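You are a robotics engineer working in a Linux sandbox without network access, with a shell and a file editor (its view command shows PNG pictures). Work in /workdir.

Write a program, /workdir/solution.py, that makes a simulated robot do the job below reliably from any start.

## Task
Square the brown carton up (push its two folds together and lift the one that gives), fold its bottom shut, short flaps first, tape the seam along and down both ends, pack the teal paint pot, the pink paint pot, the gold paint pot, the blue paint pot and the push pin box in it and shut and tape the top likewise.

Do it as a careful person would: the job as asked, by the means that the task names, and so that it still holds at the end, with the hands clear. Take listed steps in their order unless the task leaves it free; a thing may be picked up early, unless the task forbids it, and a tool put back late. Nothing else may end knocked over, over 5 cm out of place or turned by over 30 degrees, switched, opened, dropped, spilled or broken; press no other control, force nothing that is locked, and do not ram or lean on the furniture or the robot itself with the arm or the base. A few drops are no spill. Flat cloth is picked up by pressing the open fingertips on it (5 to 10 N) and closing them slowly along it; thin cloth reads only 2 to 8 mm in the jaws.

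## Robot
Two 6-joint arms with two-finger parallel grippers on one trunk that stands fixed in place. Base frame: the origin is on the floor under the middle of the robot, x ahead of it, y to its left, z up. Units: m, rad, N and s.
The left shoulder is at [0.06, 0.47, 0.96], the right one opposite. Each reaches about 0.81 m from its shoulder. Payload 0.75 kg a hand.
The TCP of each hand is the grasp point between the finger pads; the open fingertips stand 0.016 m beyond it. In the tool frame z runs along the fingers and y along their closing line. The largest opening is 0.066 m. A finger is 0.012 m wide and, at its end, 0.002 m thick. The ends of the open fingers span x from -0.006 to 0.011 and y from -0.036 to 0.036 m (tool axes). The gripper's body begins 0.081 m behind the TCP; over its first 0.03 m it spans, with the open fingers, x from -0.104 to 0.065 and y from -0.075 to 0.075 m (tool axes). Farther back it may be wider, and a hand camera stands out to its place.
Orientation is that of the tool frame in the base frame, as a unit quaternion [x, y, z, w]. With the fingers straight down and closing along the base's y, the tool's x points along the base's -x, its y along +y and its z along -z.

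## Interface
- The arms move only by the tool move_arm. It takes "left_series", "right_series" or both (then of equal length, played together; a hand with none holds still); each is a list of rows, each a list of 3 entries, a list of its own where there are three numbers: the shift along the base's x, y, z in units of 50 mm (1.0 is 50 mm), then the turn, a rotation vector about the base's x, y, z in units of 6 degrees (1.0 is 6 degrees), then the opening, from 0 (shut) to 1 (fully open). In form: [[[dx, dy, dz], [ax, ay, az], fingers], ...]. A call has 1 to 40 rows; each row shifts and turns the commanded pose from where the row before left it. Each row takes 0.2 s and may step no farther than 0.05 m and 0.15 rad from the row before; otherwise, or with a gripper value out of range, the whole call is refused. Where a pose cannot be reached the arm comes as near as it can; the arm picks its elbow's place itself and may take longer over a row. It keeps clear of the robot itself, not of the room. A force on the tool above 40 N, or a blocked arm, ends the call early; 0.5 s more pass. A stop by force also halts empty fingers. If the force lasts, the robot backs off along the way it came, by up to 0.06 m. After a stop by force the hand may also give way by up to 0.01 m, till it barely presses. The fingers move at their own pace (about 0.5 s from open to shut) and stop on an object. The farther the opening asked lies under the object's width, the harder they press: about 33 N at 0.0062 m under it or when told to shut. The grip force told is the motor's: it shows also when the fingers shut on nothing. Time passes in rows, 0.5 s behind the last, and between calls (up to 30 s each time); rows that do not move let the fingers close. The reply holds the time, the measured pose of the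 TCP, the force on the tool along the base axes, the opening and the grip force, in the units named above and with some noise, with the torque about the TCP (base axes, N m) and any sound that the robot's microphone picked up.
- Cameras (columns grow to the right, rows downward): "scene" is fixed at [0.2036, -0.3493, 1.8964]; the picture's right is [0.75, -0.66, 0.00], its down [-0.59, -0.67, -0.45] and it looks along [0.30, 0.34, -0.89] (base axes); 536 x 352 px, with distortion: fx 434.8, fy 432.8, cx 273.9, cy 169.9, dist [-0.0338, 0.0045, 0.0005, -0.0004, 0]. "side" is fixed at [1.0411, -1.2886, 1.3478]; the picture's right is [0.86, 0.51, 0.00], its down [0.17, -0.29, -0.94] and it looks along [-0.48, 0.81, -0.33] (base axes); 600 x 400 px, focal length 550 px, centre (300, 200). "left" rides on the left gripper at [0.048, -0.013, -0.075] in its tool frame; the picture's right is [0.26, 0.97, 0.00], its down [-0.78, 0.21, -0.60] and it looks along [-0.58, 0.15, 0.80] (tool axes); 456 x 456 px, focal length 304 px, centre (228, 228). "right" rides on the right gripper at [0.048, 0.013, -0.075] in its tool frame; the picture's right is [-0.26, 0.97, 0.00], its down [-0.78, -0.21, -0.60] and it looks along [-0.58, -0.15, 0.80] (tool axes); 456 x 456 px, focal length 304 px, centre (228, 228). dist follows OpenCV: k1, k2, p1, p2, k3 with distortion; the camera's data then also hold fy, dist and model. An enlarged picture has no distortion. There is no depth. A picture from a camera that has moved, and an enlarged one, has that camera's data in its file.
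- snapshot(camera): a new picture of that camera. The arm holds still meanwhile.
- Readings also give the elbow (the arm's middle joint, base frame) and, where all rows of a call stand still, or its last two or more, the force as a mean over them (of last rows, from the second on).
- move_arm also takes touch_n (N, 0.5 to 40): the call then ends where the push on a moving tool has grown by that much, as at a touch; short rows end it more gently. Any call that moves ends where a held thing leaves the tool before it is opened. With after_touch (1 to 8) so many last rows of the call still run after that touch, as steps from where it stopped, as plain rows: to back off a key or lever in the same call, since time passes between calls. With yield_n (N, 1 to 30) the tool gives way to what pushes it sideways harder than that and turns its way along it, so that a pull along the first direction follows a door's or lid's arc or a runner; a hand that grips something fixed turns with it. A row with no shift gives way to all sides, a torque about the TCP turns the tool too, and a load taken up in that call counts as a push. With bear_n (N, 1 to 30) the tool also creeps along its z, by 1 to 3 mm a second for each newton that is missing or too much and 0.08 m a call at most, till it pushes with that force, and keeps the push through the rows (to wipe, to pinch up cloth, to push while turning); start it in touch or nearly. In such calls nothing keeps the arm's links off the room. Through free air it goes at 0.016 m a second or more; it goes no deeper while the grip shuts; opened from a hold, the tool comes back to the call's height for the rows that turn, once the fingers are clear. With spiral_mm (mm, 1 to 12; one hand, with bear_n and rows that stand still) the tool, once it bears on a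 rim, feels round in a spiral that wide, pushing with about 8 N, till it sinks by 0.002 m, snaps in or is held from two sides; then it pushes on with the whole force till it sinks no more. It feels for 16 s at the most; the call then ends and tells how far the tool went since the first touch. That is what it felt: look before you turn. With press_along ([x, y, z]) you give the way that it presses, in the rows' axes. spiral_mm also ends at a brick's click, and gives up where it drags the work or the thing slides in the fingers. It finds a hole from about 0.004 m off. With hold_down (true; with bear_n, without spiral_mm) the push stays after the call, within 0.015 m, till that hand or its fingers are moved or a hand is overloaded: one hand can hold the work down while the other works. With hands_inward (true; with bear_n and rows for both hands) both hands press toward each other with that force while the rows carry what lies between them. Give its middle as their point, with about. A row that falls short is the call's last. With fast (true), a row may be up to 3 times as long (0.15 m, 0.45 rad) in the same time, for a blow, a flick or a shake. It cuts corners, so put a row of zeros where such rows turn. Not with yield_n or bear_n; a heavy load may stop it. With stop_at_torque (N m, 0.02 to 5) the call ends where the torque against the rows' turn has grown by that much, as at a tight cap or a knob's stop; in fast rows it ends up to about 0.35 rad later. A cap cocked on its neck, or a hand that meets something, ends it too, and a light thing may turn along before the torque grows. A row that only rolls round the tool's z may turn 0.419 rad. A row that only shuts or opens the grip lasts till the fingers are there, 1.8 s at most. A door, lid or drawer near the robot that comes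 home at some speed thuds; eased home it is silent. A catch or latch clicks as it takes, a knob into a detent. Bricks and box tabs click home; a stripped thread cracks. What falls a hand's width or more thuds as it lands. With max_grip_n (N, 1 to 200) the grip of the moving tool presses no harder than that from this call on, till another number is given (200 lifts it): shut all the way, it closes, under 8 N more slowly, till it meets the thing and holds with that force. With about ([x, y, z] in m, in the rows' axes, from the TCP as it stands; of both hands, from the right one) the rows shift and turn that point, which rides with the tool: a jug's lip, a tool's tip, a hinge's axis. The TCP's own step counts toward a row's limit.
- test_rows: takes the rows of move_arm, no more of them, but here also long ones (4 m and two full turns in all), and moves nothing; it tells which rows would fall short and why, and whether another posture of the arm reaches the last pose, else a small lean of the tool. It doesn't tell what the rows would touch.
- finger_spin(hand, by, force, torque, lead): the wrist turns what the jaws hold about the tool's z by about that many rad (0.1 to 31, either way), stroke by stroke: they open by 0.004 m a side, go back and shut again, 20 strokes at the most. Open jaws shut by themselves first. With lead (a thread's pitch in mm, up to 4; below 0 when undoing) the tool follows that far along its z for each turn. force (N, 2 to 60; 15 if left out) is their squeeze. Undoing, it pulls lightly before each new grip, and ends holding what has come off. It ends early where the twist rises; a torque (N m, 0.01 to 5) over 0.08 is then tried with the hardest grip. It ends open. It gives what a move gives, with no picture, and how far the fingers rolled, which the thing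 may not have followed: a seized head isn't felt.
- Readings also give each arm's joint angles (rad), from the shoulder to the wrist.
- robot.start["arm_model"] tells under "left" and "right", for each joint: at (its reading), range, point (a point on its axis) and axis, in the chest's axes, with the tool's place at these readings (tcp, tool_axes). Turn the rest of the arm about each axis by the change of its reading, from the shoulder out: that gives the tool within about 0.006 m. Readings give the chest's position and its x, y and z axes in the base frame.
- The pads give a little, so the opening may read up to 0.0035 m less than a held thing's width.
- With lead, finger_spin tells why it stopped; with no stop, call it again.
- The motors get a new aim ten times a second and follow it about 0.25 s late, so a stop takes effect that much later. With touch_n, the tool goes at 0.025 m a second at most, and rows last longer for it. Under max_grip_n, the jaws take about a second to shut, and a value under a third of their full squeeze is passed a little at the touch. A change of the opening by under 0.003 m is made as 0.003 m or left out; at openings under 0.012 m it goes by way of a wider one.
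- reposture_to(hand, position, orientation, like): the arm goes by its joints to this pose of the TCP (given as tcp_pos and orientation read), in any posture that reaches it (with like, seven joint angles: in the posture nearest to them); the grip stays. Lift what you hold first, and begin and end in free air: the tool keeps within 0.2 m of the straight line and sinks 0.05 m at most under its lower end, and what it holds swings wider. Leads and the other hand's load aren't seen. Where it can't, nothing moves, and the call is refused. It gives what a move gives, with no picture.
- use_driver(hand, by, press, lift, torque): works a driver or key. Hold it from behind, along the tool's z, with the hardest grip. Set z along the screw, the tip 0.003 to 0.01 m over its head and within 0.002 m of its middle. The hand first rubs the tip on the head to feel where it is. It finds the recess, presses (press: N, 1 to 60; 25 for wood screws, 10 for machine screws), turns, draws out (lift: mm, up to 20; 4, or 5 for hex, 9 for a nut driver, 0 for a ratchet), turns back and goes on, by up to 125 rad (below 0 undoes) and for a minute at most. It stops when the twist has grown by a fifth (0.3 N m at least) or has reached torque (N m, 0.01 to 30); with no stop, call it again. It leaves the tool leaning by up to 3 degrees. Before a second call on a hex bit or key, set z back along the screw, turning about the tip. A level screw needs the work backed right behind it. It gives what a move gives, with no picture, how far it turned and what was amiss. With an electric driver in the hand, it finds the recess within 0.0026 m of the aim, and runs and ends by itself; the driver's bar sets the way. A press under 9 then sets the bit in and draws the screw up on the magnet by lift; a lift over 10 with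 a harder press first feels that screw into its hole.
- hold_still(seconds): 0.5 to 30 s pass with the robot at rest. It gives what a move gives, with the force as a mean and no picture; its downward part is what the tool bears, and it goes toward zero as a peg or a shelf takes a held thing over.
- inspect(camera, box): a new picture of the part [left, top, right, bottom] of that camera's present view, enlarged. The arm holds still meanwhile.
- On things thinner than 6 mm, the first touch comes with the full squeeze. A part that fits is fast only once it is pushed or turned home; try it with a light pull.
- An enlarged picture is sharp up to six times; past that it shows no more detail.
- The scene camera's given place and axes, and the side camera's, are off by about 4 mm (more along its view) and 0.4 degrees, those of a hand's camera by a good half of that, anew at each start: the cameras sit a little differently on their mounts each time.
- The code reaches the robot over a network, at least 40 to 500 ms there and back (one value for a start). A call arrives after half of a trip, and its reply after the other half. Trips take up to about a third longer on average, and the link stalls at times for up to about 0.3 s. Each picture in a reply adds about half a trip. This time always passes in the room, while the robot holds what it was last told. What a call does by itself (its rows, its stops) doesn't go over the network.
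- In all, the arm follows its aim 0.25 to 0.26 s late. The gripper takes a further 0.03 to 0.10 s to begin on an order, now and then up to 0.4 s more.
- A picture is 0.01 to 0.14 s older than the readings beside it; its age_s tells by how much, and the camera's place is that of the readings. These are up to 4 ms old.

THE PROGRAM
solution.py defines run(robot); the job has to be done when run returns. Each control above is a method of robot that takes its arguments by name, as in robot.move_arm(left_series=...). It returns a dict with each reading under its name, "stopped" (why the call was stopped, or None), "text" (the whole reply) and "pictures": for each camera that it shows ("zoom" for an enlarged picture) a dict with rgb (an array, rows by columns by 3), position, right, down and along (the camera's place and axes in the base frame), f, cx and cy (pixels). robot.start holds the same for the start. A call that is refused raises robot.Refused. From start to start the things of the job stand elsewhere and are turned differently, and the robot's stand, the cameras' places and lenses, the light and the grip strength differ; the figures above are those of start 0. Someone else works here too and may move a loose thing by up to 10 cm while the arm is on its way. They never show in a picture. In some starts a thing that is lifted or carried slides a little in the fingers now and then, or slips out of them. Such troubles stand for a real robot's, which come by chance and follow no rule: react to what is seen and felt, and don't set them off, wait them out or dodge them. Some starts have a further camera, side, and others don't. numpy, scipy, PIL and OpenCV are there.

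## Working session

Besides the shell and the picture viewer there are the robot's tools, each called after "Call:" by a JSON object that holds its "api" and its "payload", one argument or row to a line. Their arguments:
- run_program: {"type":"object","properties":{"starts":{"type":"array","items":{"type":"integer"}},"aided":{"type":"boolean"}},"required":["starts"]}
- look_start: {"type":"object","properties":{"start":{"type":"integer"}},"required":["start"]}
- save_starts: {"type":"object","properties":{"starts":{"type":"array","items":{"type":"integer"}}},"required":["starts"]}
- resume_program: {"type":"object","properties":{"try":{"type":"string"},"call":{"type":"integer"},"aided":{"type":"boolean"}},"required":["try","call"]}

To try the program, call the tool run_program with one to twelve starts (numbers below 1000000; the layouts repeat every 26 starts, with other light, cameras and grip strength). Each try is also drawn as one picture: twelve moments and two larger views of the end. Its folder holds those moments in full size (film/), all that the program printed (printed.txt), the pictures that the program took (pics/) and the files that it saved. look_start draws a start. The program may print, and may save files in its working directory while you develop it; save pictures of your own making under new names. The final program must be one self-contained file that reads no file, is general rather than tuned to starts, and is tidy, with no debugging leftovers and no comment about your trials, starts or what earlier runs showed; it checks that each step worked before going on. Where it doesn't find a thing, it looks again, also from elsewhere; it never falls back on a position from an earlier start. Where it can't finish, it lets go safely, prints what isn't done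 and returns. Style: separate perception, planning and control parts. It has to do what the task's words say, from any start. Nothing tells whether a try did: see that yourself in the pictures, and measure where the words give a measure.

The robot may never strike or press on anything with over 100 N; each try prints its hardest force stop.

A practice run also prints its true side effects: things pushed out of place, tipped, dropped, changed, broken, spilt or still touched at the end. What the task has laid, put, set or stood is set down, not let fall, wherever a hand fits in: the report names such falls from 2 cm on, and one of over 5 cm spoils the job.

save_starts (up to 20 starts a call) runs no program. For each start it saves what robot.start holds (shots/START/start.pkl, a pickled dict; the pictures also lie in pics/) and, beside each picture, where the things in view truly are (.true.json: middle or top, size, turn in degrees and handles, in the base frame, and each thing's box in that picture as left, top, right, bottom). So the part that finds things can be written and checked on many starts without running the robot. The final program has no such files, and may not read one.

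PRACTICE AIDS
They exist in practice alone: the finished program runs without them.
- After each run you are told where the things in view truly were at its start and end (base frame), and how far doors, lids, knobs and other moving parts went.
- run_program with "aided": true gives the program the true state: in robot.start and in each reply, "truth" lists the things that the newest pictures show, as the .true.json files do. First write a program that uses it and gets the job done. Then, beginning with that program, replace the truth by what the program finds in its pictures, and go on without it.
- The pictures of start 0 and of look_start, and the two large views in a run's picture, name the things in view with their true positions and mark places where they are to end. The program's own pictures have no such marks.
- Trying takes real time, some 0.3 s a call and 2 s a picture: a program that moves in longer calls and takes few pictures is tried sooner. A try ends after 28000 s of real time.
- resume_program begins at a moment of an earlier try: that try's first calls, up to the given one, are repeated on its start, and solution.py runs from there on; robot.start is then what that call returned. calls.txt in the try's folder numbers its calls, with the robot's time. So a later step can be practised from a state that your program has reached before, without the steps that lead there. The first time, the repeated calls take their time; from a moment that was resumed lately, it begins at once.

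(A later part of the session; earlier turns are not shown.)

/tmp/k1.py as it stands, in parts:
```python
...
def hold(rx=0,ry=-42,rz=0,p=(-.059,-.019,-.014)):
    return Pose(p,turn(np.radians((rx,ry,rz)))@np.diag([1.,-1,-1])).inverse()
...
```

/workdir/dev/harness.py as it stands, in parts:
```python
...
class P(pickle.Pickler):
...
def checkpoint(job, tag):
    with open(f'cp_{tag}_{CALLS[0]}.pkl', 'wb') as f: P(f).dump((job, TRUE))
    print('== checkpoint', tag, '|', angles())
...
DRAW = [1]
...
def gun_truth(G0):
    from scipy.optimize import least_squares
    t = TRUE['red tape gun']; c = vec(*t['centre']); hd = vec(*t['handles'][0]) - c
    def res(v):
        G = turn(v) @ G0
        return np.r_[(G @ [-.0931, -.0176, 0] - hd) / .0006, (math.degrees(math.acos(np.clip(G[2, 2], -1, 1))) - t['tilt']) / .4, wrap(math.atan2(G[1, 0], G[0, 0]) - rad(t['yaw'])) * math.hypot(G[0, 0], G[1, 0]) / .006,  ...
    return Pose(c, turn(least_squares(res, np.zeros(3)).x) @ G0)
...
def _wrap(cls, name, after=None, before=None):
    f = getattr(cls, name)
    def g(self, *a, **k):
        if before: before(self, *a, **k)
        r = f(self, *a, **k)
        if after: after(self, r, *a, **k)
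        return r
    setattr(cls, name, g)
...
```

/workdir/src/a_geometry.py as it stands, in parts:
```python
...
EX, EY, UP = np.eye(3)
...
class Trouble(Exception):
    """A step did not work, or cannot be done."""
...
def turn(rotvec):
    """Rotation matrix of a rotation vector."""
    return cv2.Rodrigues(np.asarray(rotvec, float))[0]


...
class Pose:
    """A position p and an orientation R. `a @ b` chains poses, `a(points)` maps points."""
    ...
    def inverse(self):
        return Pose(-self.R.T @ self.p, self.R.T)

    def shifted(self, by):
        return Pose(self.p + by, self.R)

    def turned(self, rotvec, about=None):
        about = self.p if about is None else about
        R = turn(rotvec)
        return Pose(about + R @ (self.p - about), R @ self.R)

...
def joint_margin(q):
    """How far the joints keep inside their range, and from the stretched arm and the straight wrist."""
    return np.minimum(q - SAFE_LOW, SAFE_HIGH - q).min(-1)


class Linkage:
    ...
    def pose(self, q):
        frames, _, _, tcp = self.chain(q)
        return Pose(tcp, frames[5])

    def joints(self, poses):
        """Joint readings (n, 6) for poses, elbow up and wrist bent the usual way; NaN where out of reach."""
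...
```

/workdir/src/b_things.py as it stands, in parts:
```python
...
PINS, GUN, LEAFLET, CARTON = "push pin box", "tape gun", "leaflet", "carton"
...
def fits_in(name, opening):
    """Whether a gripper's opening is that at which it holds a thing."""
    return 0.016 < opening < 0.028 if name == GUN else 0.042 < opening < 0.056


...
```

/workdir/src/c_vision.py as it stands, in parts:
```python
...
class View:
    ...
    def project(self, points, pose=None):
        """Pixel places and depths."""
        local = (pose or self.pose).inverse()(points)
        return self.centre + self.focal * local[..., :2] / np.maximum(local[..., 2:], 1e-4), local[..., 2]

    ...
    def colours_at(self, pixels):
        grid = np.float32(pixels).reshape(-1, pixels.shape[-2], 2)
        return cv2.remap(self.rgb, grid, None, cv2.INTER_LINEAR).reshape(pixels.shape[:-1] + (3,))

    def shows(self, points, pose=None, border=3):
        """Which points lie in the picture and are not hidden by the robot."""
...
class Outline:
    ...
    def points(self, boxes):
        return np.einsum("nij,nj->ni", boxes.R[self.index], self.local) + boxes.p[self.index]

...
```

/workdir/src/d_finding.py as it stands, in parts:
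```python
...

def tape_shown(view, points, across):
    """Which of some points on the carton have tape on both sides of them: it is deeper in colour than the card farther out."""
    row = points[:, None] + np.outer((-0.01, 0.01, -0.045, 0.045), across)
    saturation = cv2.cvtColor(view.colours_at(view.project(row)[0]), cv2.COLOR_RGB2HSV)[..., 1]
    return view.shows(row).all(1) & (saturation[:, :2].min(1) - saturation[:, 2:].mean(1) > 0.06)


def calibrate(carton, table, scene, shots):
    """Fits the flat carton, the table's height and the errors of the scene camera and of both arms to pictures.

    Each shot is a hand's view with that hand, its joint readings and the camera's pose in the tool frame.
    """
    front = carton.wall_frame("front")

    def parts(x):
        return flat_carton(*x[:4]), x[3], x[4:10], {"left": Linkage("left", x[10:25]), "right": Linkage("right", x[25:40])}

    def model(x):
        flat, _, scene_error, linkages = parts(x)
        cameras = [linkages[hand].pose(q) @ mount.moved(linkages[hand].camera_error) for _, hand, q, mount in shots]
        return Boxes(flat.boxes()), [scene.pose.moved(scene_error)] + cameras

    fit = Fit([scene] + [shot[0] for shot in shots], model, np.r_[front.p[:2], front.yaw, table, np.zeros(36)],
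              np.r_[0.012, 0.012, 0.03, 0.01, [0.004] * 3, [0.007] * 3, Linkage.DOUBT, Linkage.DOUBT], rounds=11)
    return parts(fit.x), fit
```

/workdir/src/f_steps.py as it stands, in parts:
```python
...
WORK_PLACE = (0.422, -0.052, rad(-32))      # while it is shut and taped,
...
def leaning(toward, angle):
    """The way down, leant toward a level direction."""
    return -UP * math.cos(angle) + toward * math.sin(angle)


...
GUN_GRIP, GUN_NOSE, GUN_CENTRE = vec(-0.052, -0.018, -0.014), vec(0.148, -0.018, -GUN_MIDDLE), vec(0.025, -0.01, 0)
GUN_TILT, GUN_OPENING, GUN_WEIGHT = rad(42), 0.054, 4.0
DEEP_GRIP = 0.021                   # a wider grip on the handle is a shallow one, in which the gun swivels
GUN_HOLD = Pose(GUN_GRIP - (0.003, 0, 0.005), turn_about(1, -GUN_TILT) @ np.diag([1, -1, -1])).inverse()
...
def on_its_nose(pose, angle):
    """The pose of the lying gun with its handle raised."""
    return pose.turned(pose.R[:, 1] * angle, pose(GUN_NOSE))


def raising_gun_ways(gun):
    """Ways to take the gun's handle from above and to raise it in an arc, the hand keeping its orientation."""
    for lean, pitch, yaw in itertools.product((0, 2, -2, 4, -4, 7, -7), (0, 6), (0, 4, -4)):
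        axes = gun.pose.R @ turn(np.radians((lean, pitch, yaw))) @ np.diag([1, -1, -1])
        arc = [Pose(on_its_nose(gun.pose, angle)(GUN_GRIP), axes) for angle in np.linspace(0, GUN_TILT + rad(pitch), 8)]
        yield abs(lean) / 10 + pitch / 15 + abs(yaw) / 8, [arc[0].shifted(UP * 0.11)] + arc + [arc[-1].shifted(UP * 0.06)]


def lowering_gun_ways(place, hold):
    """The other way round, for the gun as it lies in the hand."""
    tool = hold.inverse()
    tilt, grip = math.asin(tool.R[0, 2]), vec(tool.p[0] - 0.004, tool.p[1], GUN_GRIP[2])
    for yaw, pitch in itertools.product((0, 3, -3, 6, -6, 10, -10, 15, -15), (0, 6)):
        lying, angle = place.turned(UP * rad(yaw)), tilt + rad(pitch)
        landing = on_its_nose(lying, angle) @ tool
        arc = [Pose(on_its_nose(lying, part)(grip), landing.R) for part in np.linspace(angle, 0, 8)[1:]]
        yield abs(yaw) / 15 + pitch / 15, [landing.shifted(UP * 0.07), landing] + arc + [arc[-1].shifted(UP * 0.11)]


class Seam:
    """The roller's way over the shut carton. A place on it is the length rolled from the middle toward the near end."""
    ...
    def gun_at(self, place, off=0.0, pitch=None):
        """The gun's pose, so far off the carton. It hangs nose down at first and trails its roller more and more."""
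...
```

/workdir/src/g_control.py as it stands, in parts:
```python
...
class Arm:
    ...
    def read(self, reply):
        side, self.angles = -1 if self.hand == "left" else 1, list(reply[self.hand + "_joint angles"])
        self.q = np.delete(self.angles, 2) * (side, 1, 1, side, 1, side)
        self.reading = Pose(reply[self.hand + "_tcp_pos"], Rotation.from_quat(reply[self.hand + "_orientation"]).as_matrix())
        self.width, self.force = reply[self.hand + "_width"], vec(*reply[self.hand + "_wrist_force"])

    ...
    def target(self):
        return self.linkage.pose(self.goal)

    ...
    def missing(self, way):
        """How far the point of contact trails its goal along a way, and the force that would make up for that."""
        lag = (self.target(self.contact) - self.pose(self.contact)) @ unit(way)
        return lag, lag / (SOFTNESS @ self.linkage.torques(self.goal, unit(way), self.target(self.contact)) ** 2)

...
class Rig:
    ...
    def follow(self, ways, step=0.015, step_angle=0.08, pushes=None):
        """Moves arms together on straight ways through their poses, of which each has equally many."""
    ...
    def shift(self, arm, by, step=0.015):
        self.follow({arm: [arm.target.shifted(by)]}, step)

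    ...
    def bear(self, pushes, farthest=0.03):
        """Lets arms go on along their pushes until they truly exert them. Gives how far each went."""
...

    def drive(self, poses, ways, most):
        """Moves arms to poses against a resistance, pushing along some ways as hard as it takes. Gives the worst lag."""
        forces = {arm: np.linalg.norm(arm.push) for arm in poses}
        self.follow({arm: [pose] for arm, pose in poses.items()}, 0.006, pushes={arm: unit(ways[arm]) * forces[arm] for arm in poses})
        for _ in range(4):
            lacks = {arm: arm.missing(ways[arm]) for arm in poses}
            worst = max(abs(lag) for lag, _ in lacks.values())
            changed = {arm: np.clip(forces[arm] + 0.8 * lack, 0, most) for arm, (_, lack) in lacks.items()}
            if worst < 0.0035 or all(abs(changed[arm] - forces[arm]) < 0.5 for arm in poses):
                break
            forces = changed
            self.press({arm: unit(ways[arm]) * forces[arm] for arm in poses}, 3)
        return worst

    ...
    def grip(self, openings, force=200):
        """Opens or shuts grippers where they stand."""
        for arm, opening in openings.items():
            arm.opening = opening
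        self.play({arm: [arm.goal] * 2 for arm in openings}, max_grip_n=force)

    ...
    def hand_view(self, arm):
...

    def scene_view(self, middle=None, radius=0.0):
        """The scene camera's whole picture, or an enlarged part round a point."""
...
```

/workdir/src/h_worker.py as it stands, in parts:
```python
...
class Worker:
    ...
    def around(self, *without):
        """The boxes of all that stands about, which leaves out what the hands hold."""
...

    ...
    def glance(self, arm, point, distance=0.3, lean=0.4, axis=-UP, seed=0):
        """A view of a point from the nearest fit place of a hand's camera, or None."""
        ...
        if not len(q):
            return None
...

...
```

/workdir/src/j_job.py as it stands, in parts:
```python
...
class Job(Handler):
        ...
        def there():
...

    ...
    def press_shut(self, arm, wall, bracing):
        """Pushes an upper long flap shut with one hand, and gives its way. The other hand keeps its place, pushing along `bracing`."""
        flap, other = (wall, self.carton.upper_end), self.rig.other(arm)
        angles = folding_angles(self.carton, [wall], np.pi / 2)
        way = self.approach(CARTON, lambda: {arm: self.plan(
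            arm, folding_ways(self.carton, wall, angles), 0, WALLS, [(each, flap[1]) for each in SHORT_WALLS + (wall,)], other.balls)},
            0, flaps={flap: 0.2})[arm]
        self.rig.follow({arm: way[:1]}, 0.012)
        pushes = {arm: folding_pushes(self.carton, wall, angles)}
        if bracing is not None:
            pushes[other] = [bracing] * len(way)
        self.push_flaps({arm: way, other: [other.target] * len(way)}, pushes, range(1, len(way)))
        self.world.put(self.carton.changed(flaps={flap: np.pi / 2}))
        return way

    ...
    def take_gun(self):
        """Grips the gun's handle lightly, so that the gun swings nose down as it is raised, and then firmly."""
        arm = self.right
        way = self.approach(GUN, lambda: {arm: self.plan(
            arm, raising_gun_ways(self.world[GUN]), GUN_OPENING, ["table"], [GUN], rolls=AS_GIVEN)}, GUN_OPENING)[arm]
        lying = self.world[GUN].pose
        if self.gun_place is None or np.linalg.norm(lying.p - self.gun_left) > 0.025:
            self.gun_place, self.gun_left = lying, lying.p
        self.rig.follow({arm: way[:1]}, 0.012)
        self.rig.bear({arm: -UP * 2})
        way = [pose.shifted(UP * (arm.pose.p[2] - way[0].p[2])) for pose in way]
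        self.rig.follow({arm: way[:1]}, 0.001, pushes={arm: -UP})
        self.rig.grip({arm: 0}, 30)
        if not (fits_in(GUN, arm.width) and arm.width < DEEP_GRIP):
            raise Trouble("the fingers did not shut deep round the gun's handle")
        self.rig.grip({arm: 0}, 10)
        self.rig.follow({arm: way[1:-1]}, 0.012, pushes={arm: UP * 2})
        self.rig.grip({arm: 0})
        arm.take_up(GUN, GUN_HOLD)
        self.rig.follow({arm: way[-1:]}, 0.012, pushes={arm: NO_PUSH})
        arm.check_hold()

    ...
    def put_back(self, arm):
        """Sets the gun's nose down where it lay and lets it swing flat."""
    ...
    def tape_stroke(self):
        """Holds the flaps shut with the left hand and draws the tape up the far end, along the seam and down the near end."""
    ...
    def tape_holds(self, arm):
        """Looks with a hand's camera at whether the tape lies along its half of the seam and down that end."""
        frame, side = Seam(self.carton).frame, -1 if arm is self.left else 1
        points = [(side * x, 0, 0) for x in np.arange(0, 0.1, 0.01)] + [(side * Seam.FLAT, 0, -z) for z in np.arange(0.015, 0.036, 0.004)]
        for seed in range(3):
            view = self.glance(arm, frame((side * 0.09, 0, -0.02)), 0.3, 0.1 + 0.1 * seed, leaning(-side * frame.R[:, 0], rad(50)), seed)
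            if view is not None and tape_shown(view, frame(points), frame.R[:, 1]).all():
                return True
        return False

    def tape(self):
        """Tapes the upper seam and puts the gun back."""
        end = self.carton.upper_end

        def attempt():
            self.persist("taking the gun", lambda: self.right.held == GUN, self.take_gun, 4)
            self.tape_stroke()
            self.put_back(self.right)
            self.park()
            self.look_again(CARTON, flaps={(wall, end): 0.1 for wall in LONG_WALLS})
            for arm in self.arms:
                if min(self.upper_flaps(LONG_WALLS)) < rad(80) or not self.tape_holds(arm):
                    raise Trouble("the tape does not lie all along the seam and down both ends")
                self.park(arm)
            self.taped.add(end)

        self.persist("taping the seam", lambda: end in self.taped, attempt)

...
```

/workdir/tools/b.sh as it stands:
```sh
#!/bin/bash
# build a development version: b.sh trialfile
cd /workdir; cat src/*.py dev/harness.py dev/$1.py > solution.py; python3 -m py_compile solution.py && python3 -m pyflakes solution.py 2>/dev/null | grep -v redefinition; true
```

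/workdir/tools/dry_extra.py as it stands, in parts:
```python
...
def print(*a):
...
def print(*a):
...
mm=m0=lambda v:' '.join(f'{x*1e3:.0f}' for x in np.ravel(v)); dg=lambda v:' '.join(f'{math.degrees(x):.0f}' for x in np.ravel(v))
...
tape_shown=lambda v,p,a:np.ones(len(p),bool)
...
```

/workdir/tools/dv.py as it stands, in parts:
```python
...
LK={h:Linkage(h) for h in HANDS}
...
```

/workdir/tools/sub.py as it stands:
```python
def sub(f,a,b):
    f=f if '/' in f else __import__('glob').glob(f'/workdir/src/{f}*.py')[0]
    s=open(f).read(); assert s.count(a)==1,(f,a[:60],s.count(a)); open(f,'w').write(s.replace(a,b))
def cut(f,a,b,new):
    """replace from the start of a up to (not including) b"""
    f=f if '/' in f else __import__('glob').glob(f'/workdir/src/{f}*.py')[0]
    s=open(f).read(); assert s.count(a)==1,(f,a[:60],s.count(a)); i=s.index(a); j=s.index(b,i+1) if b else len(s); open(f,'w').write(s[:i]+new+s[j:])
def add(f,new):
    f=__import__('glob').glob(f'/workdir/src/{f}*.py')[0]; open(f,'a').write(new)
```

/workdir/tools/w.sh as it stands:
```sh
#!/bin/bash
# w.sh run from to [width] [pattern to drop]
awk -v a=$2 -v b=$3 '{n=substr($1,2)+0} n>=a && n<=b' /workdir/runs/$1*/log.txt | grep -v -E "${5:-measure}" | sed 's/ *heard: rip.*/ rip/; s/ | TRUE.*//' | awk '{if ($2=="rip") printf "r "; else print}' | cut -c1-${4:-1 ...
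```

```bash
cd /workdir; cat tools/rec.py | head -20; python3 tools/rec.py 120_start8 268 280 | cut -c1-200;  python3 tools/rec.py 120_start8 313 324| cut -c1-200; ls runs/120_start8/pics | grep png | awk -F_ '$1>280 && $1<350' | tr '\n' ' '; sed -n '270,278p;316,322p' runs/120_start8/calls.txt | cut -c1-150
```

```text
exec(open('/workdir/tools/dv.py').read())
R=pickle.load(open(sorted(glob.glob(f'runs/{sys.argv[1]}*'))[-1]+'/rec.pkl','rb'))
for n,h,goal,q,aim,hd,push,F,T,rows in R:
    if int(sys.argv[2])<=n<=int(sys.argv[3]):
        a,b=LK[h].pose(goal),LK[h].pose(q); g=a.gap_to(b)
        print(n,h[0],'goal',(a.p*1e3).round(0),'z',a.R[:,2].round(2),'y',a.R[:,1].round(2),'off',(g[:3]*1e3).round(1),np.degrees(g[3:]).round(1),'F',F.round(0),'rows',rows)
269 r goal [ 333. -403.  864.] z [ 0.03 -0.15 -0.99] y [ 0.28 -0.95  0.15] off [-0.3 -0.5 -0.1] [ 0.1 -0.2 -0.2] F [ 6.  3. -2.] rows 29
271 r goal [ 335. -404.  865.] z [ 0.05 -0.2  -0.98] y [ 0.3  -0.93  0.2 ] off [-2.5  0.4 -2.5] [-0.   0.1  0.1] F [-5. -2. -0.] rows 1
272 r goal [ 335. -404.  865.] z [ 0.05 -0.2  -0.98] y [ 0.3  -0.93  0.2 ] off [ 1.   0.3 -0.3] [-0.2 -0.2  0.2] F [-5. -1. -0.] rows 1
273 r goal [ 333. -398.  754.] z [ 0.04 -0.17 -0.99] y [ 0.32 -0.93  0.17] off [ 1.7 -2.2  5.6] [-0.2  0.1 -0.7] F [-9. -3. 31.] rows 10
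274 r goal [ 333. -398.  754.] z [ 0.04 -0.17 -0.99] y [ 0.32 -0.93  0.17] off [ 2.4 -2.1  6. ] [-0.2 -0.2 -0.5] F [-7.  0. 39.] rows 4
275 r goal [ 333. -398.  760.] z [ 0.04 -0.17 -0.98] y [ 0.32 -0.93  0.17] off [ 1.2 -1.6  0.1] [-0.1 -0.1  0. ] F [ 2.  1. -0.] rows 6
276 r goal [ 333. -398.  760.] z [ 0.04 -0.17 -0.98] y [ 0.32 -0.93  0.17] off [ 0.9 -1.3 -0. ] [-0.   0.   0.1] F [ 2.  1. -0.] rows 2
277 l goal [ 450.   -8. 1039.] z [-0.16 -0.64 -0.76] y [-0.88 -0.26  0.4 ] off [-0.4 -0.1  0.7] [-0.3  0.   0.2] F [-2.  3.  0.] rows 4
277 r goal [ 333. -398.  760.] z [ 0.04 -0.17 -0.98] y [ 0.32 -0.93  0.17] off [-0.  -1.2 -0.1] [0.  0.3 0.1] F [-1.  1. -1.] rows 4
278 l goal [ 450.   -8. 1039.] z [-0.16 -0.64 -0.76] y [-0.88 -0.26  0.4 ] off [-0.5  0.4  1. ] [-0.1 -0.1  0.1] F [-4.  4. -2.] rows 2
279 l goal [ 457.   24. 1077.] z [-0.16 -0.64 -0.76] y [-0.88 -0.26  0.4 ] off [ 1.1  0.8 -5. ] [0.4 0.3 0.1] F [ 3. -3. -1.] rows 4
280 r goal [ 333. -398.  760.] z [ 0.04 -0.17 -0.98] y [ 0.32 -0.93  0.17] off [ 0.9 -1.   0.8] [ 0.   0.1 -0.1] F [ 1.  1. -5.] rows 2
313 r goal [ 289. -629. 1049.] z [-0.07 -0.09 -0.99] y [-0.11  0.99 -0.08] off [-0.8 -0.7 -1.2] [-0.1  0.1  0.2] F [ 1.  1. -4.] rows 38
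314 r goal [ 333. -406.  865.] z [ 0.05 -0.2  -0.98] y [ 0.3  -0.93  0.2 ] off [-0.  -0.5 -4.3] [-0.2  0.3  0.3] F [2. 0. 2.] rows 38
316 r goal [ 333. -406.  865.] z [ 0.05 -0.2  -0.98] y [ 0.3  -0.93  0.2 ] off [-0.4 -0.4 -4.8] [-0.2  0.3  0.4] F [ 1. -0. -0.] rows 1
317 r goal [ 333. -406.  865.] z [ 0.05 -0.2  -0.98] y [ 0.3  -0.93  0.2 ] off [ 0.1  0.5 -1.7] [ 0.1 -0.   0.4] F [ 1.  0. -4.] rows 1
318 r goal [ 333. -406.  865.] z [ 0.05 -0.2  -0.98] y [ 0.3  -0.93  0.2 ] off [0.4 0.7 0.6] [-0.1  0.  -0.1] F [ 0. -2. -4.] rows 1
319 r goal [ 331. -400.  754.] z [ 0.04 -0.17 -0.99] y [ 0.33 -0.93  0.17] off [0.2 0.2 5.7] [-0.4 -0.2 -0.2] F [-5. -0. 35.] rows 10
320 r goal [ 331. -400.  754.] z [ 0.04 -0.17 -0.99] y [ 0.33 -0.93  0.17] off [0.1 0.2 6.1] [-0.5 -0.3  0.1] F [-2.  0.  8.] rows 4
323 l goal [ 298.  619. 1052.] z [ 0.   -0.01 -1.  ] y [-0.02  1.   -0.01] off [0. 0. 0.] [0. 0. 0.] F [ 0. -0.  0.] rows 4
323 r goal [ 331. -400.  760.] z [ 0.04 -0.17 -0.98] y [ 0.33 -0.93  0.18] off [-0.1  0.1 -0. ] [ 0.   0.  -0.1] F [-2. -1.  4.] rows 4
324 l goal [ 298.  619. 1052.] z [ 0.   -0.01 -1.  ] y [-0.02  1.   -0.01] off [0. 0. 0.] [0. 0. 0.] F [-1. -1. -0.] rows 2
282_left.png 283_zoom.png 302_left.png 303_right.png 304_zoom.png 306_right.png 322_right.png 338_right.png 270 533.8 s snapshot
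271 534.8 s move_arm
272 535.7 s move_arm
273 538.3 s move_arm
274 539.8 s move_arm
275 541.6 s move_arm
276 542.9 s move_arm
277 544.3 s move_arm
278 546.0 s move_arm
316 644.1 s move_arm
317 645.0 s move_arm
318 645.8 s move_arm
319 648.5 s move_arm
320 649.6 s move_arm
321 650.5 s reposture_to
322 651.3 s reposture_to
```

View /workdir/runs/120_start8/film.png

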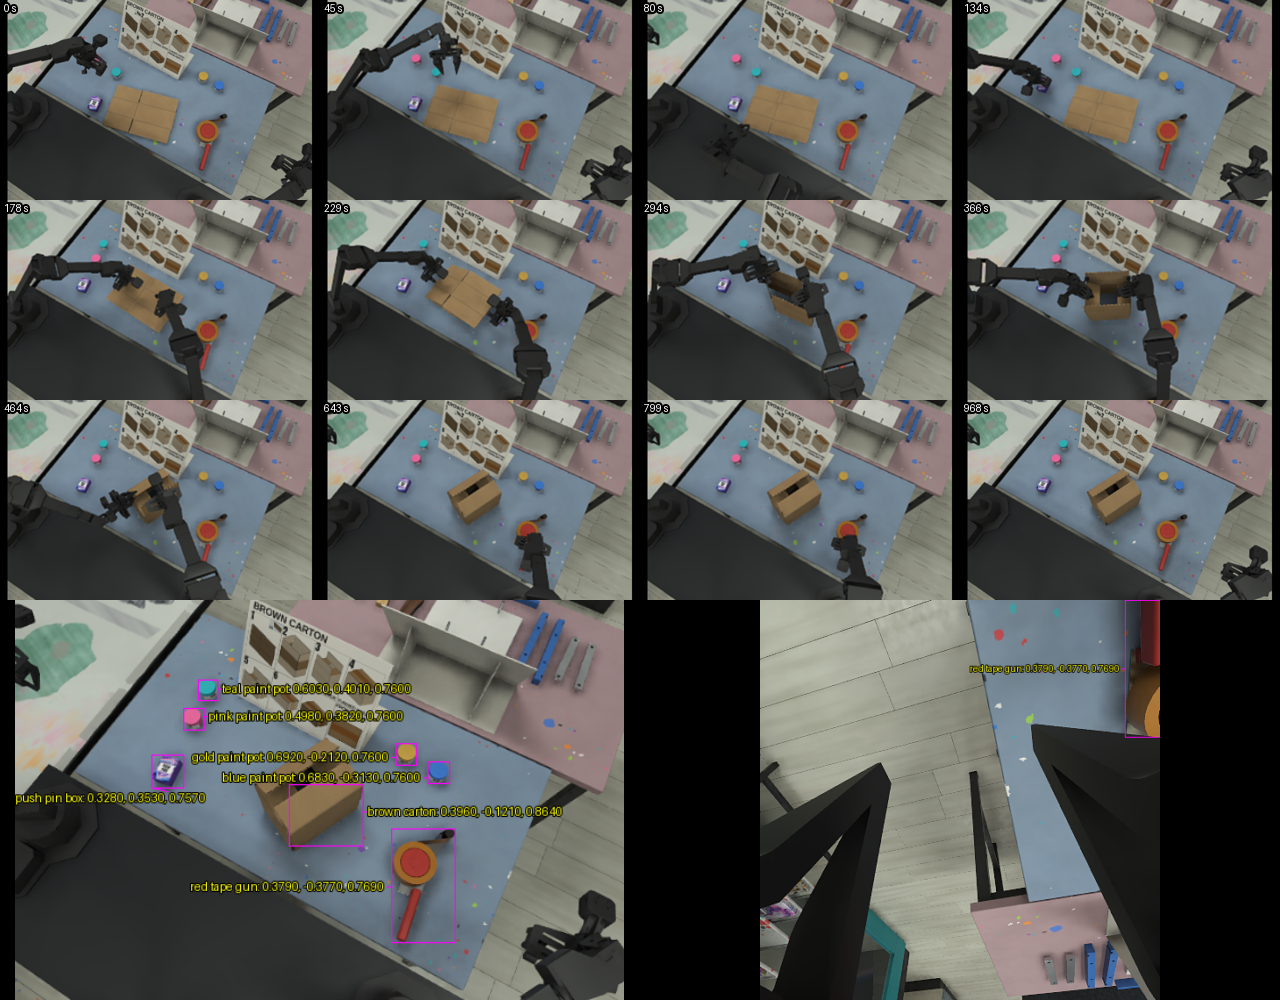

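```bash
cd /workdir; PYTHONPATH=tools python3 - <<'E'
from sub import *
cut('f','    for lean, pitch, yaw in itertools.product((0, 2, -2, 4, -4, 7, -7)','def lowering_gun_ways','''    for lean, pitch, yaw in itertools.product((0, 2, -2, 4, -4), (0, 6), (0, 3, -3, 6, -6, 9, -9)):
        gripped = gun.pose.turned(UP * rad(yaw), gun.pose(GUN_GRIP))
        axes = gripped.R @ turn(np.radians((lean, pitch, 0))) @ np.diag([1, -1, -1])
        arc = [Pose(on_its_nose(gripped, angle)(GUN_GRIP), axes) for angle in np.linspace(0, GUN_TILT + rad(pitch), 8)]
        yield abs(lean) / 4 + pitch / 15 + abs(yaw) / 12, [arc[0].shifted(UP * 0.11)] + arc + [arc[-1].shifted(UP * 0.06)]


''')
sub('g','''    def drive(self, poses''','''    def touch_down(self, arm):
        """Lowers a hand by small steps until it trails them, as it has met something, and rests it there."""
        free, force = arm.missing(-UP)[0], arm.force[2]
        for _ in range(14):
            self.shift(arm, -UP * 0.002)
            lag = arm.missing(-UP)[0]
            if lag > max(free, 0) + 0.003 or lag > free + 0.001 and arm.force[2] > force + 18:
                return self.follow({arm: [arm.target.shifted(UP * lag)]}, pushes={arm: -UP})
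        raise Trouble("a hand met nothing to rest on")

    def drive(self, poses''')
cut('j','''        self.rig.follow({arm: way[:1]}, 0.012)
        self.rig.bear({arm: -UP * 2})''','        self.rig.grip({arm: 0}, 10)\n        self.rig.follow({arm: way[1:-1]}','''        self.rig.follow({arm: [way[0].shifted(UP * 0.009)]}, 0.012)
        for opening in (0.038, 0.03, 0.03):
            self.rig.grip({arm: opening})
            self.rig.touch_down(arm)
            self.rig.grip({arm: 0}, 30)
            if arm.width < DEEP_GRIP:
                break
        if not (fits_in(GUN, arm.width) and arm.width < DEEP_GRIP):
            raise Trouble("the fingers did not shut deep round the gun's handle")
        way = [pose.shifted(UP * (arm.pose.p[2] - way[0].p[2])) for pose in way]
''')
cut('d','def tape_shown(','def calibrate(','''def tape_shown(view, points, across):
    """Which of some points on the carton have tape on both sides: it is deeper in colour than the card farther out, or gleams."""
    row = points[:, None] + np.outer((-0.01, 0.01, -0.045, 0.045), across)
    _, saturation, brightness = np.moveaxis(cv2.cvtColor(view.colours_at(view.project(row)[0]), cv2.COLOR_RGB2HSV), -1, 0)
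    deeper = saturation[:, :2] > saturation[:, 2:].mean(1, keepdims=True) + 0.06
    gleams = brightness[:, :2] > brightness[:, 2:].max(1, keepdims=True) * 1.15
    return view.shows(row).all(1) & (deeper | gleams).all(1)


''')
cut('j','''        points = [(side * x, 0, 0)''','''    def tape(self):''','''        points = frame([(side * x, 0, 0) for x in np.arange(0, 0.1, 0.01)] + [(side * Seam.FLAT, 0, -z) for z in np.arange(0.015, 0.036, 0.004)])
        shown = tape_shown(self.rig.scene_view(frame.p, 0.2), points, frame.R[:, 1]) & (frame.p[2] - points[:, 2] < 0.005)
        for seed in range(3):
            view = self.glance(arm, frame((side * 0.09, 0, -0.02)), 0.3, 0.1 + 0.1 * seed, leaning(-side * frame.R[:, 0], rad(50)), seed)
            if view is not None:
                shown |= tape_shown(view, points, frame.R[:, 1])
            if shown.all():
                break
        return shown.all()

''')
E
cat > dev/t8.py <<'E'
RESUME=('120_startXX','bottom')
DATA=[]
def grab(job,tag):
    views=[job.rig.hand_view(job.left),job.rig.hand_view(job.right),job.rig.scene_view(job.right.pose(job.right.hold((.07,0,0))),.22)]
    r=job.right; DATA.append((tag,views,r.pose,r.hold,job.carton,job.around(),gun_truth((r.pose@r.hold).R),dict(TRUE)))
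    with open('gunviews.pkl','wb') as f: P(f).dump(DATA)
def trial(job):
    DRAW[0]=0
    _wrap(Job,'roll_tape',before=lambda s,seam,a,b: a==Seam.CAUGHT and grab(s,'caught'),after=lambda s,r,seam,a,b: b>0 and grab(s,'end'))
    _wrap(Job,'look_at_gun',after=lambda s,r,*a: a and grab(s,'free'))
    _wrap(Rig,'touch_down',after=lambda s,r,a: print('touched',mm(a.pose.p[2]),a.force))
    job.take_gun(); checkpoint(job,'gun')
    job.tape_stroke(); job.put_back(job.right)
E
sed 's/XX/8/' dev/t8.py > dev/t.py; tools/b.sh t; cat > /tmp/a.py <<'E'
import sys; sys.argv=['x']; __name__='m'
exec(open('/workdir/tools/dry2.py').read())
L=LK['right']; h=GUN_HOLD
for mk in (standing_carton,upright_carton):
  for da in (-4,0,4):
    seam=Seam(mk(*WORK_PLACE[:2],WORK_PLACE[2]+rad(da),.74))
    builtins.print(mk.__name__[:5],da,*[f'{pl}:'+','.join(f'{joint_margin(L.joints([seam.gun_at(pl,0,rad(p))@h.inverse()]))[0]:.2f}' for p in (0,-10,-20,-35,-50)) for pl in (-.04,0,.05,.1)])
E
OMP_NUM_THREADS=1 python3 /tmp/a.py
```

```text
stand -4 -0.04:0.60,0.53,0.50,0.54,0.66 0:0.56,0.53,0.54,0.62,0.64 0.05:0.54,0.55,0.60,0.68,0.55 0.1:0.54,0.59,0.68,0.58,0.46
stand 0 -0.04:0.64,0.54,0.47,0.47,0.58 0:0.59,0.52,0.49,0.54,0.65 0.05:0.55,0.53,0.54,0.64,0.55 0.1:0.53,0.55,0.61,0.59,0.45
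stand 4 -0.04:0.69,0.55,0.45,0.40,0.49 0:0.63,0.53,0.46,0.47,0.58 0.05:0.57,0.51,0.50,0.56,0.55 0.1:0.53,0.52,0.55,0.59,0.45
uprig -4 -0.04:0.37,0.29,0.28,0.40,0.59 0:0.33,0.29,0.32,0.48,0.64 0.05:0.30,0.32,0.40,0.58,0.55 0.1:0.30,0.37,0.48,0.58,0.46
uprig 0 -0.04:0.41,0.30,0.24,0.32,0.51 0:0.36,0.28,0.27,0.40,0.60 0.05:0.31,0.29,0.34,0.50,0.55 0.1:0.29,0.32,0.41,0.59,0.45
uprig 4 -0.04:0.46,0.32,0.22,0.24,0.44 0:0.40,0.29,0.23,0.32,0.52 0.05:0.34,0.27,0.28,0.42,0.55 0.1:0.29,0.28,0.35,0.52,0.45
```

Call:
{"api": "resume_program", "payload": {
  "try": "120_start8",
  "call": 268,
  "aided": true
}}

```text
start 8: the program ran to its end; ended at 671 s after 93 calls; force stops 1, the hardest at 49 N; side effects: none; picture: runs/121_start8/film.png
truly, at the start (base frame, m): brown carton middle [0.332, 0.063, 0.742], turned -77.0 degrees; teal paint pot middle [0.48, 0.229, 0.76], turned -52.0 degrees; brown carton inside top [0.291, 0.054, 0.818], turned -77.0 degrees; pink paint pot middle [0.498, 0.382, 0.76], turned -85.0 degrees; gold paint pot middle [0.692, -0.212, 0.76], turned -76.0 degrees; blue paint pot middle [0.683, -0.313, 0.76], turned -72.0 degrees; push pin box middle [0.267, 0.233, 0.757], turned -80.0 degrees; brown carton left top flap middle [0.405, 0.111, 0.748], turned to 0.0 degrees (shut 90.0, open 0.0); brown carton left wall middle [0.325, 0.093, 0.748], turned to 2.0 degrees (shut 90.0, open 0.0); brown carton front top flap middle [0.416, 0.083, 0.742], turned to 0.0 degrees (shut 90.0, open 0.0); brown carton left bottom flap middle [0.245, 0.074, 0.748], turned to 0.0 degrees (shut 90.0, open 0.0); brown carton front bottom flap middle [0.248, 0.044, 0.742], turned to 0.0 degrees (shut 90.0, open 0.0); red tape gun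 middle [0.381, -0.377, 0.769], turned 8.0 degrees; brown carton back top flap middle [0.45, -0.063, 0.751], turned to 0.0 degrees (shut 90.0, open 0.0); brown carton back wall middle [0.365, -0.083, 0.751], turned to 178.0 degrees (shut 90.0, open 0.0); carton leaflet middle [0.724, 0.112, 0.873], turned -93.0 degrees
truly, at the end (base frame, m): brown carton middle [0.397, -0.121, 0.864], turned -25.0 degrees; teal paint pot middle [0.603, 0.401, 0.76], turned -17.0 degrees; brown carton inside top [0.43, -0.052, 0.906], turned -25.0 degrees; pink paint pot middle [0.498, 0.382, 0.76], turned -85.0 degrees; gold paint pot middle [0.692, -0.212, 0.76], turned -76.0 degrees; blue paint pot middle [0.683, -0.313, 0.76], turned -72.0 degrees; push pin box middle [0.328, 0.353, 0.757], turned -81.0 degrees; brown carton back bottom flap middle [0.448, -0.018, 0.912], turned to 90.3 degrees (shut 90.0, open 0.0); red tape gun middle [0.392, -0.356, 0.769], turned 23.0 degrees; brown carton left bottom flap middle [0.368, -0.023, 0.908], turned to 90.0 degrees (shut 90.0, open 0.0); brown carton back wall middle [0.465, 0.016, 0.864], turned to 90.9 degrees (shut 90.0, open 0.0); brown carton right bottom flap middle [0.493, -0.082, 0.908], turned to 90.0 degrees (shut 90.0, open 0.0); brown carton front bottom flap middle [0.413, -0.087, 0.912], turned to 90.2 degrees (shut 90.0, open 0.0); brown carton left wall middle [0.334, -0.007, 0.864], turned to 89.1 degrees (shut 90.0, open 0.0); brown carton right wall middle [0.527, -0.098, 0.864], turned to 89.1 degrees (shut 90.0, open 0.0); brown carton back top flap middle [0.464, 0.016, 0.778], turned to 1.1 degrees (shut 90.0, open 0.0)
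truly, parts that move: brown carton left top flap turns from 90 (shut) to 0 (open) degrees: 0 at the start, -1.3 to 0 on the way, -1.1 at the end; brown carton left wall turns from 90 (shut) to 0 (open) degrees: 2 at the start, 2 to 135 on the way, 89.1 at the end; brown carton front top flap turns from 90 (shut) to 0 (open) degrees: 0 at the start, 0 to 4.6 on the way, 1.9 at the end; brown carton left bottom flap turns from 90 (shut) to 0 (open) degrees: 0 at the start, -1 to 136.9 on the way, 90 at the end; brown carton front bottom flap turns from 90 (shut) to 0 (open) degrees: 0 at the start, 0 to 90.3 on the way, 90.2 at the end; brown carton back top flap turns from 90 (shut) to 0 (open) degrees: 0 at the start, -0.9 to 2.6 on the way, 1.1 at the end; brown carton back wall turns from 90 (shut) to 0 (open) degrees: 178 at the start, 45 to 178 on the way, 90.9 at the end; brown carton back bottom flap turns from 90 (shut) to 0 (open) degrees: 0 at the start, -6.2 to 90.3 on the way, 90.3 at the end
```

```bash
cd /workdir; tools/w.sh 121 0 9999 | grep -v set_roller
```

```text
#268 > take_gun 
#280 touched 756.3 [-0.5  0.   9.2]
#285 gun taken 19.2 | hold -53.8 -10.6 -16.8 rot 8.5 -40.9 -3.4 EST -55.0 -18.0 -19.0 rot 0.0 -42.0 0.0
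#285 == checkpoint gun
#285 > tape_stroke 
#289 gun seen True | hold -56.0 -20.1 -30.0 rot 6.0 -41.4 -2.0 EST -56.8 -17.5 -26.0 rot 0.7 -40.4 -0.6
#305      tape 129 -1 -70 19 | T 133 4 -70 psi 1 C 428 -52 -25
#307      tape 103 1 -63 20 | T 122 3 -67 psi -2 C 428 -52 -25
r #308      tape 114 1 -44 21 | T 126 -3 -47 psi -6 C 428 -52 -25
#309      tape 114 1 -30 22 | T 124 -3 -34 psi -7 C 428 -52 -25
#310      tape 116 -0 -17 23 | T 124 -7 -21 psi -8 C 428 -52 -25
r #311      tape 117 1 -8 23 | T 123 -9 -12 psi -9 C 428 -52 -25
#312      tape 143 -5 1 19 | T 123 -11 -5 psi -5 C 428 -52 -25
r r #314      tape 103 4 17 19 | T 78 -1 12 psi -4 C 428 -52 -25
r #315      tape 78 1 13 19 | T 52 -4 12 psi -3 C 428 -52 -25
r #316      tape 59 1 12 19 | T 33 -3 12 psi -4 C 428 -52 -25
#317      tape 48 0 13 19 | T 20 -4 12 psi -4 C 428 -52 -25
r #328      tape 30 0 13 19 | T 1 -2 12 psi -7 C 428 -52 -25
r #329      tape 13 0 15 19 | T -13 -4 12 psi -13 C 428 -52 -25
r #330      tape -3 1 15 19 | T -27 -5 12 psi -19 C 428 -52 -25
r #331      tape -18 1 12 19 | T -40 -5 12 psi -24 C 428 -52 -25
#332      tape -32 0 14 19 | T -52 -8 13 psi -29 C 428 -52 -25
r #333      tape -46 1 13 20 | T -65 -9 12 psi -35 C 428 -52 -25
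r #334      tape -62 2 12 20 | T -76 -11 13 psi -44 C 428 -52 -25
#335      tape -80 0 9 22 | T -89 -14 14 psi -54 C 428 -52 -25
#336      tape -104 0 6 22 | T -116 -18 5 psi -60 C 428 -52 -25
#340      tape -113 -1 18 19 | T -108 -25 22 psi -60 C 428 -52 -25
#342      tape -114 -4 -22 20 | T -125 -44 -28 psi -63 C 428 -52 -25
#343      tape -113 -5 -36 22 | T -125 -52 -47 psi -61 C 428 -52 -25
#344      tape -114 -4 -52 22 | T -126 -56 -69 psi -58 C 428 -52 -25
#348     heard: snap 
#348      tape -117 -3 -63 22 | T -127 -56 -76 psi -44 C 428 -52 -25
#352 > put_back right
#355 gun seen False | hold -55.1 -15.2 -24.2 rot -6.4 -36.7 2.7 EST -39.0 -9.9 -26.5 rot 2.4 -40.4 4.2
#361 Traceback (most recent call last):
  File "solution.py", line 2449, in run
    try: trial(job)
         ~~~~~^^^^^
  File "solution.py", line 2518, in trial
    job.tape_stroke(); job.put_back(job.right)
                       ~~~~~~~~~~~~^^^^^^^^^^^
  File "solution.py", line 2475, in g
    r = f(self, *a, **k)
  File "solution.py", line 2231, in put_back
    self.rig.grip({arm: GUN_OPENING})
    ~~~~~~~~~~~~~^^^^^^^^^^^^^^^^^^^^
  File "solution.py", line 1495, in grip
    self.play({arm: [arm.goal] * 2 for arm in openings}, max_grip_n=force)
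    ~~~~~~~~~^^^^^^^^^^^^^^^^^^^^^^^^^^^^^^^^^^^^^^^^^^^^^^^^^^^^^^^^^^^^^
  File "solution.py", line 1417, in play
    raise Blocked(reply["stopped"] or short[0])

#361 end, cpu 2.6 TRUE bB=90 bT=1 fB=90 lB=90 lW=89 rB=90 rW=89
```

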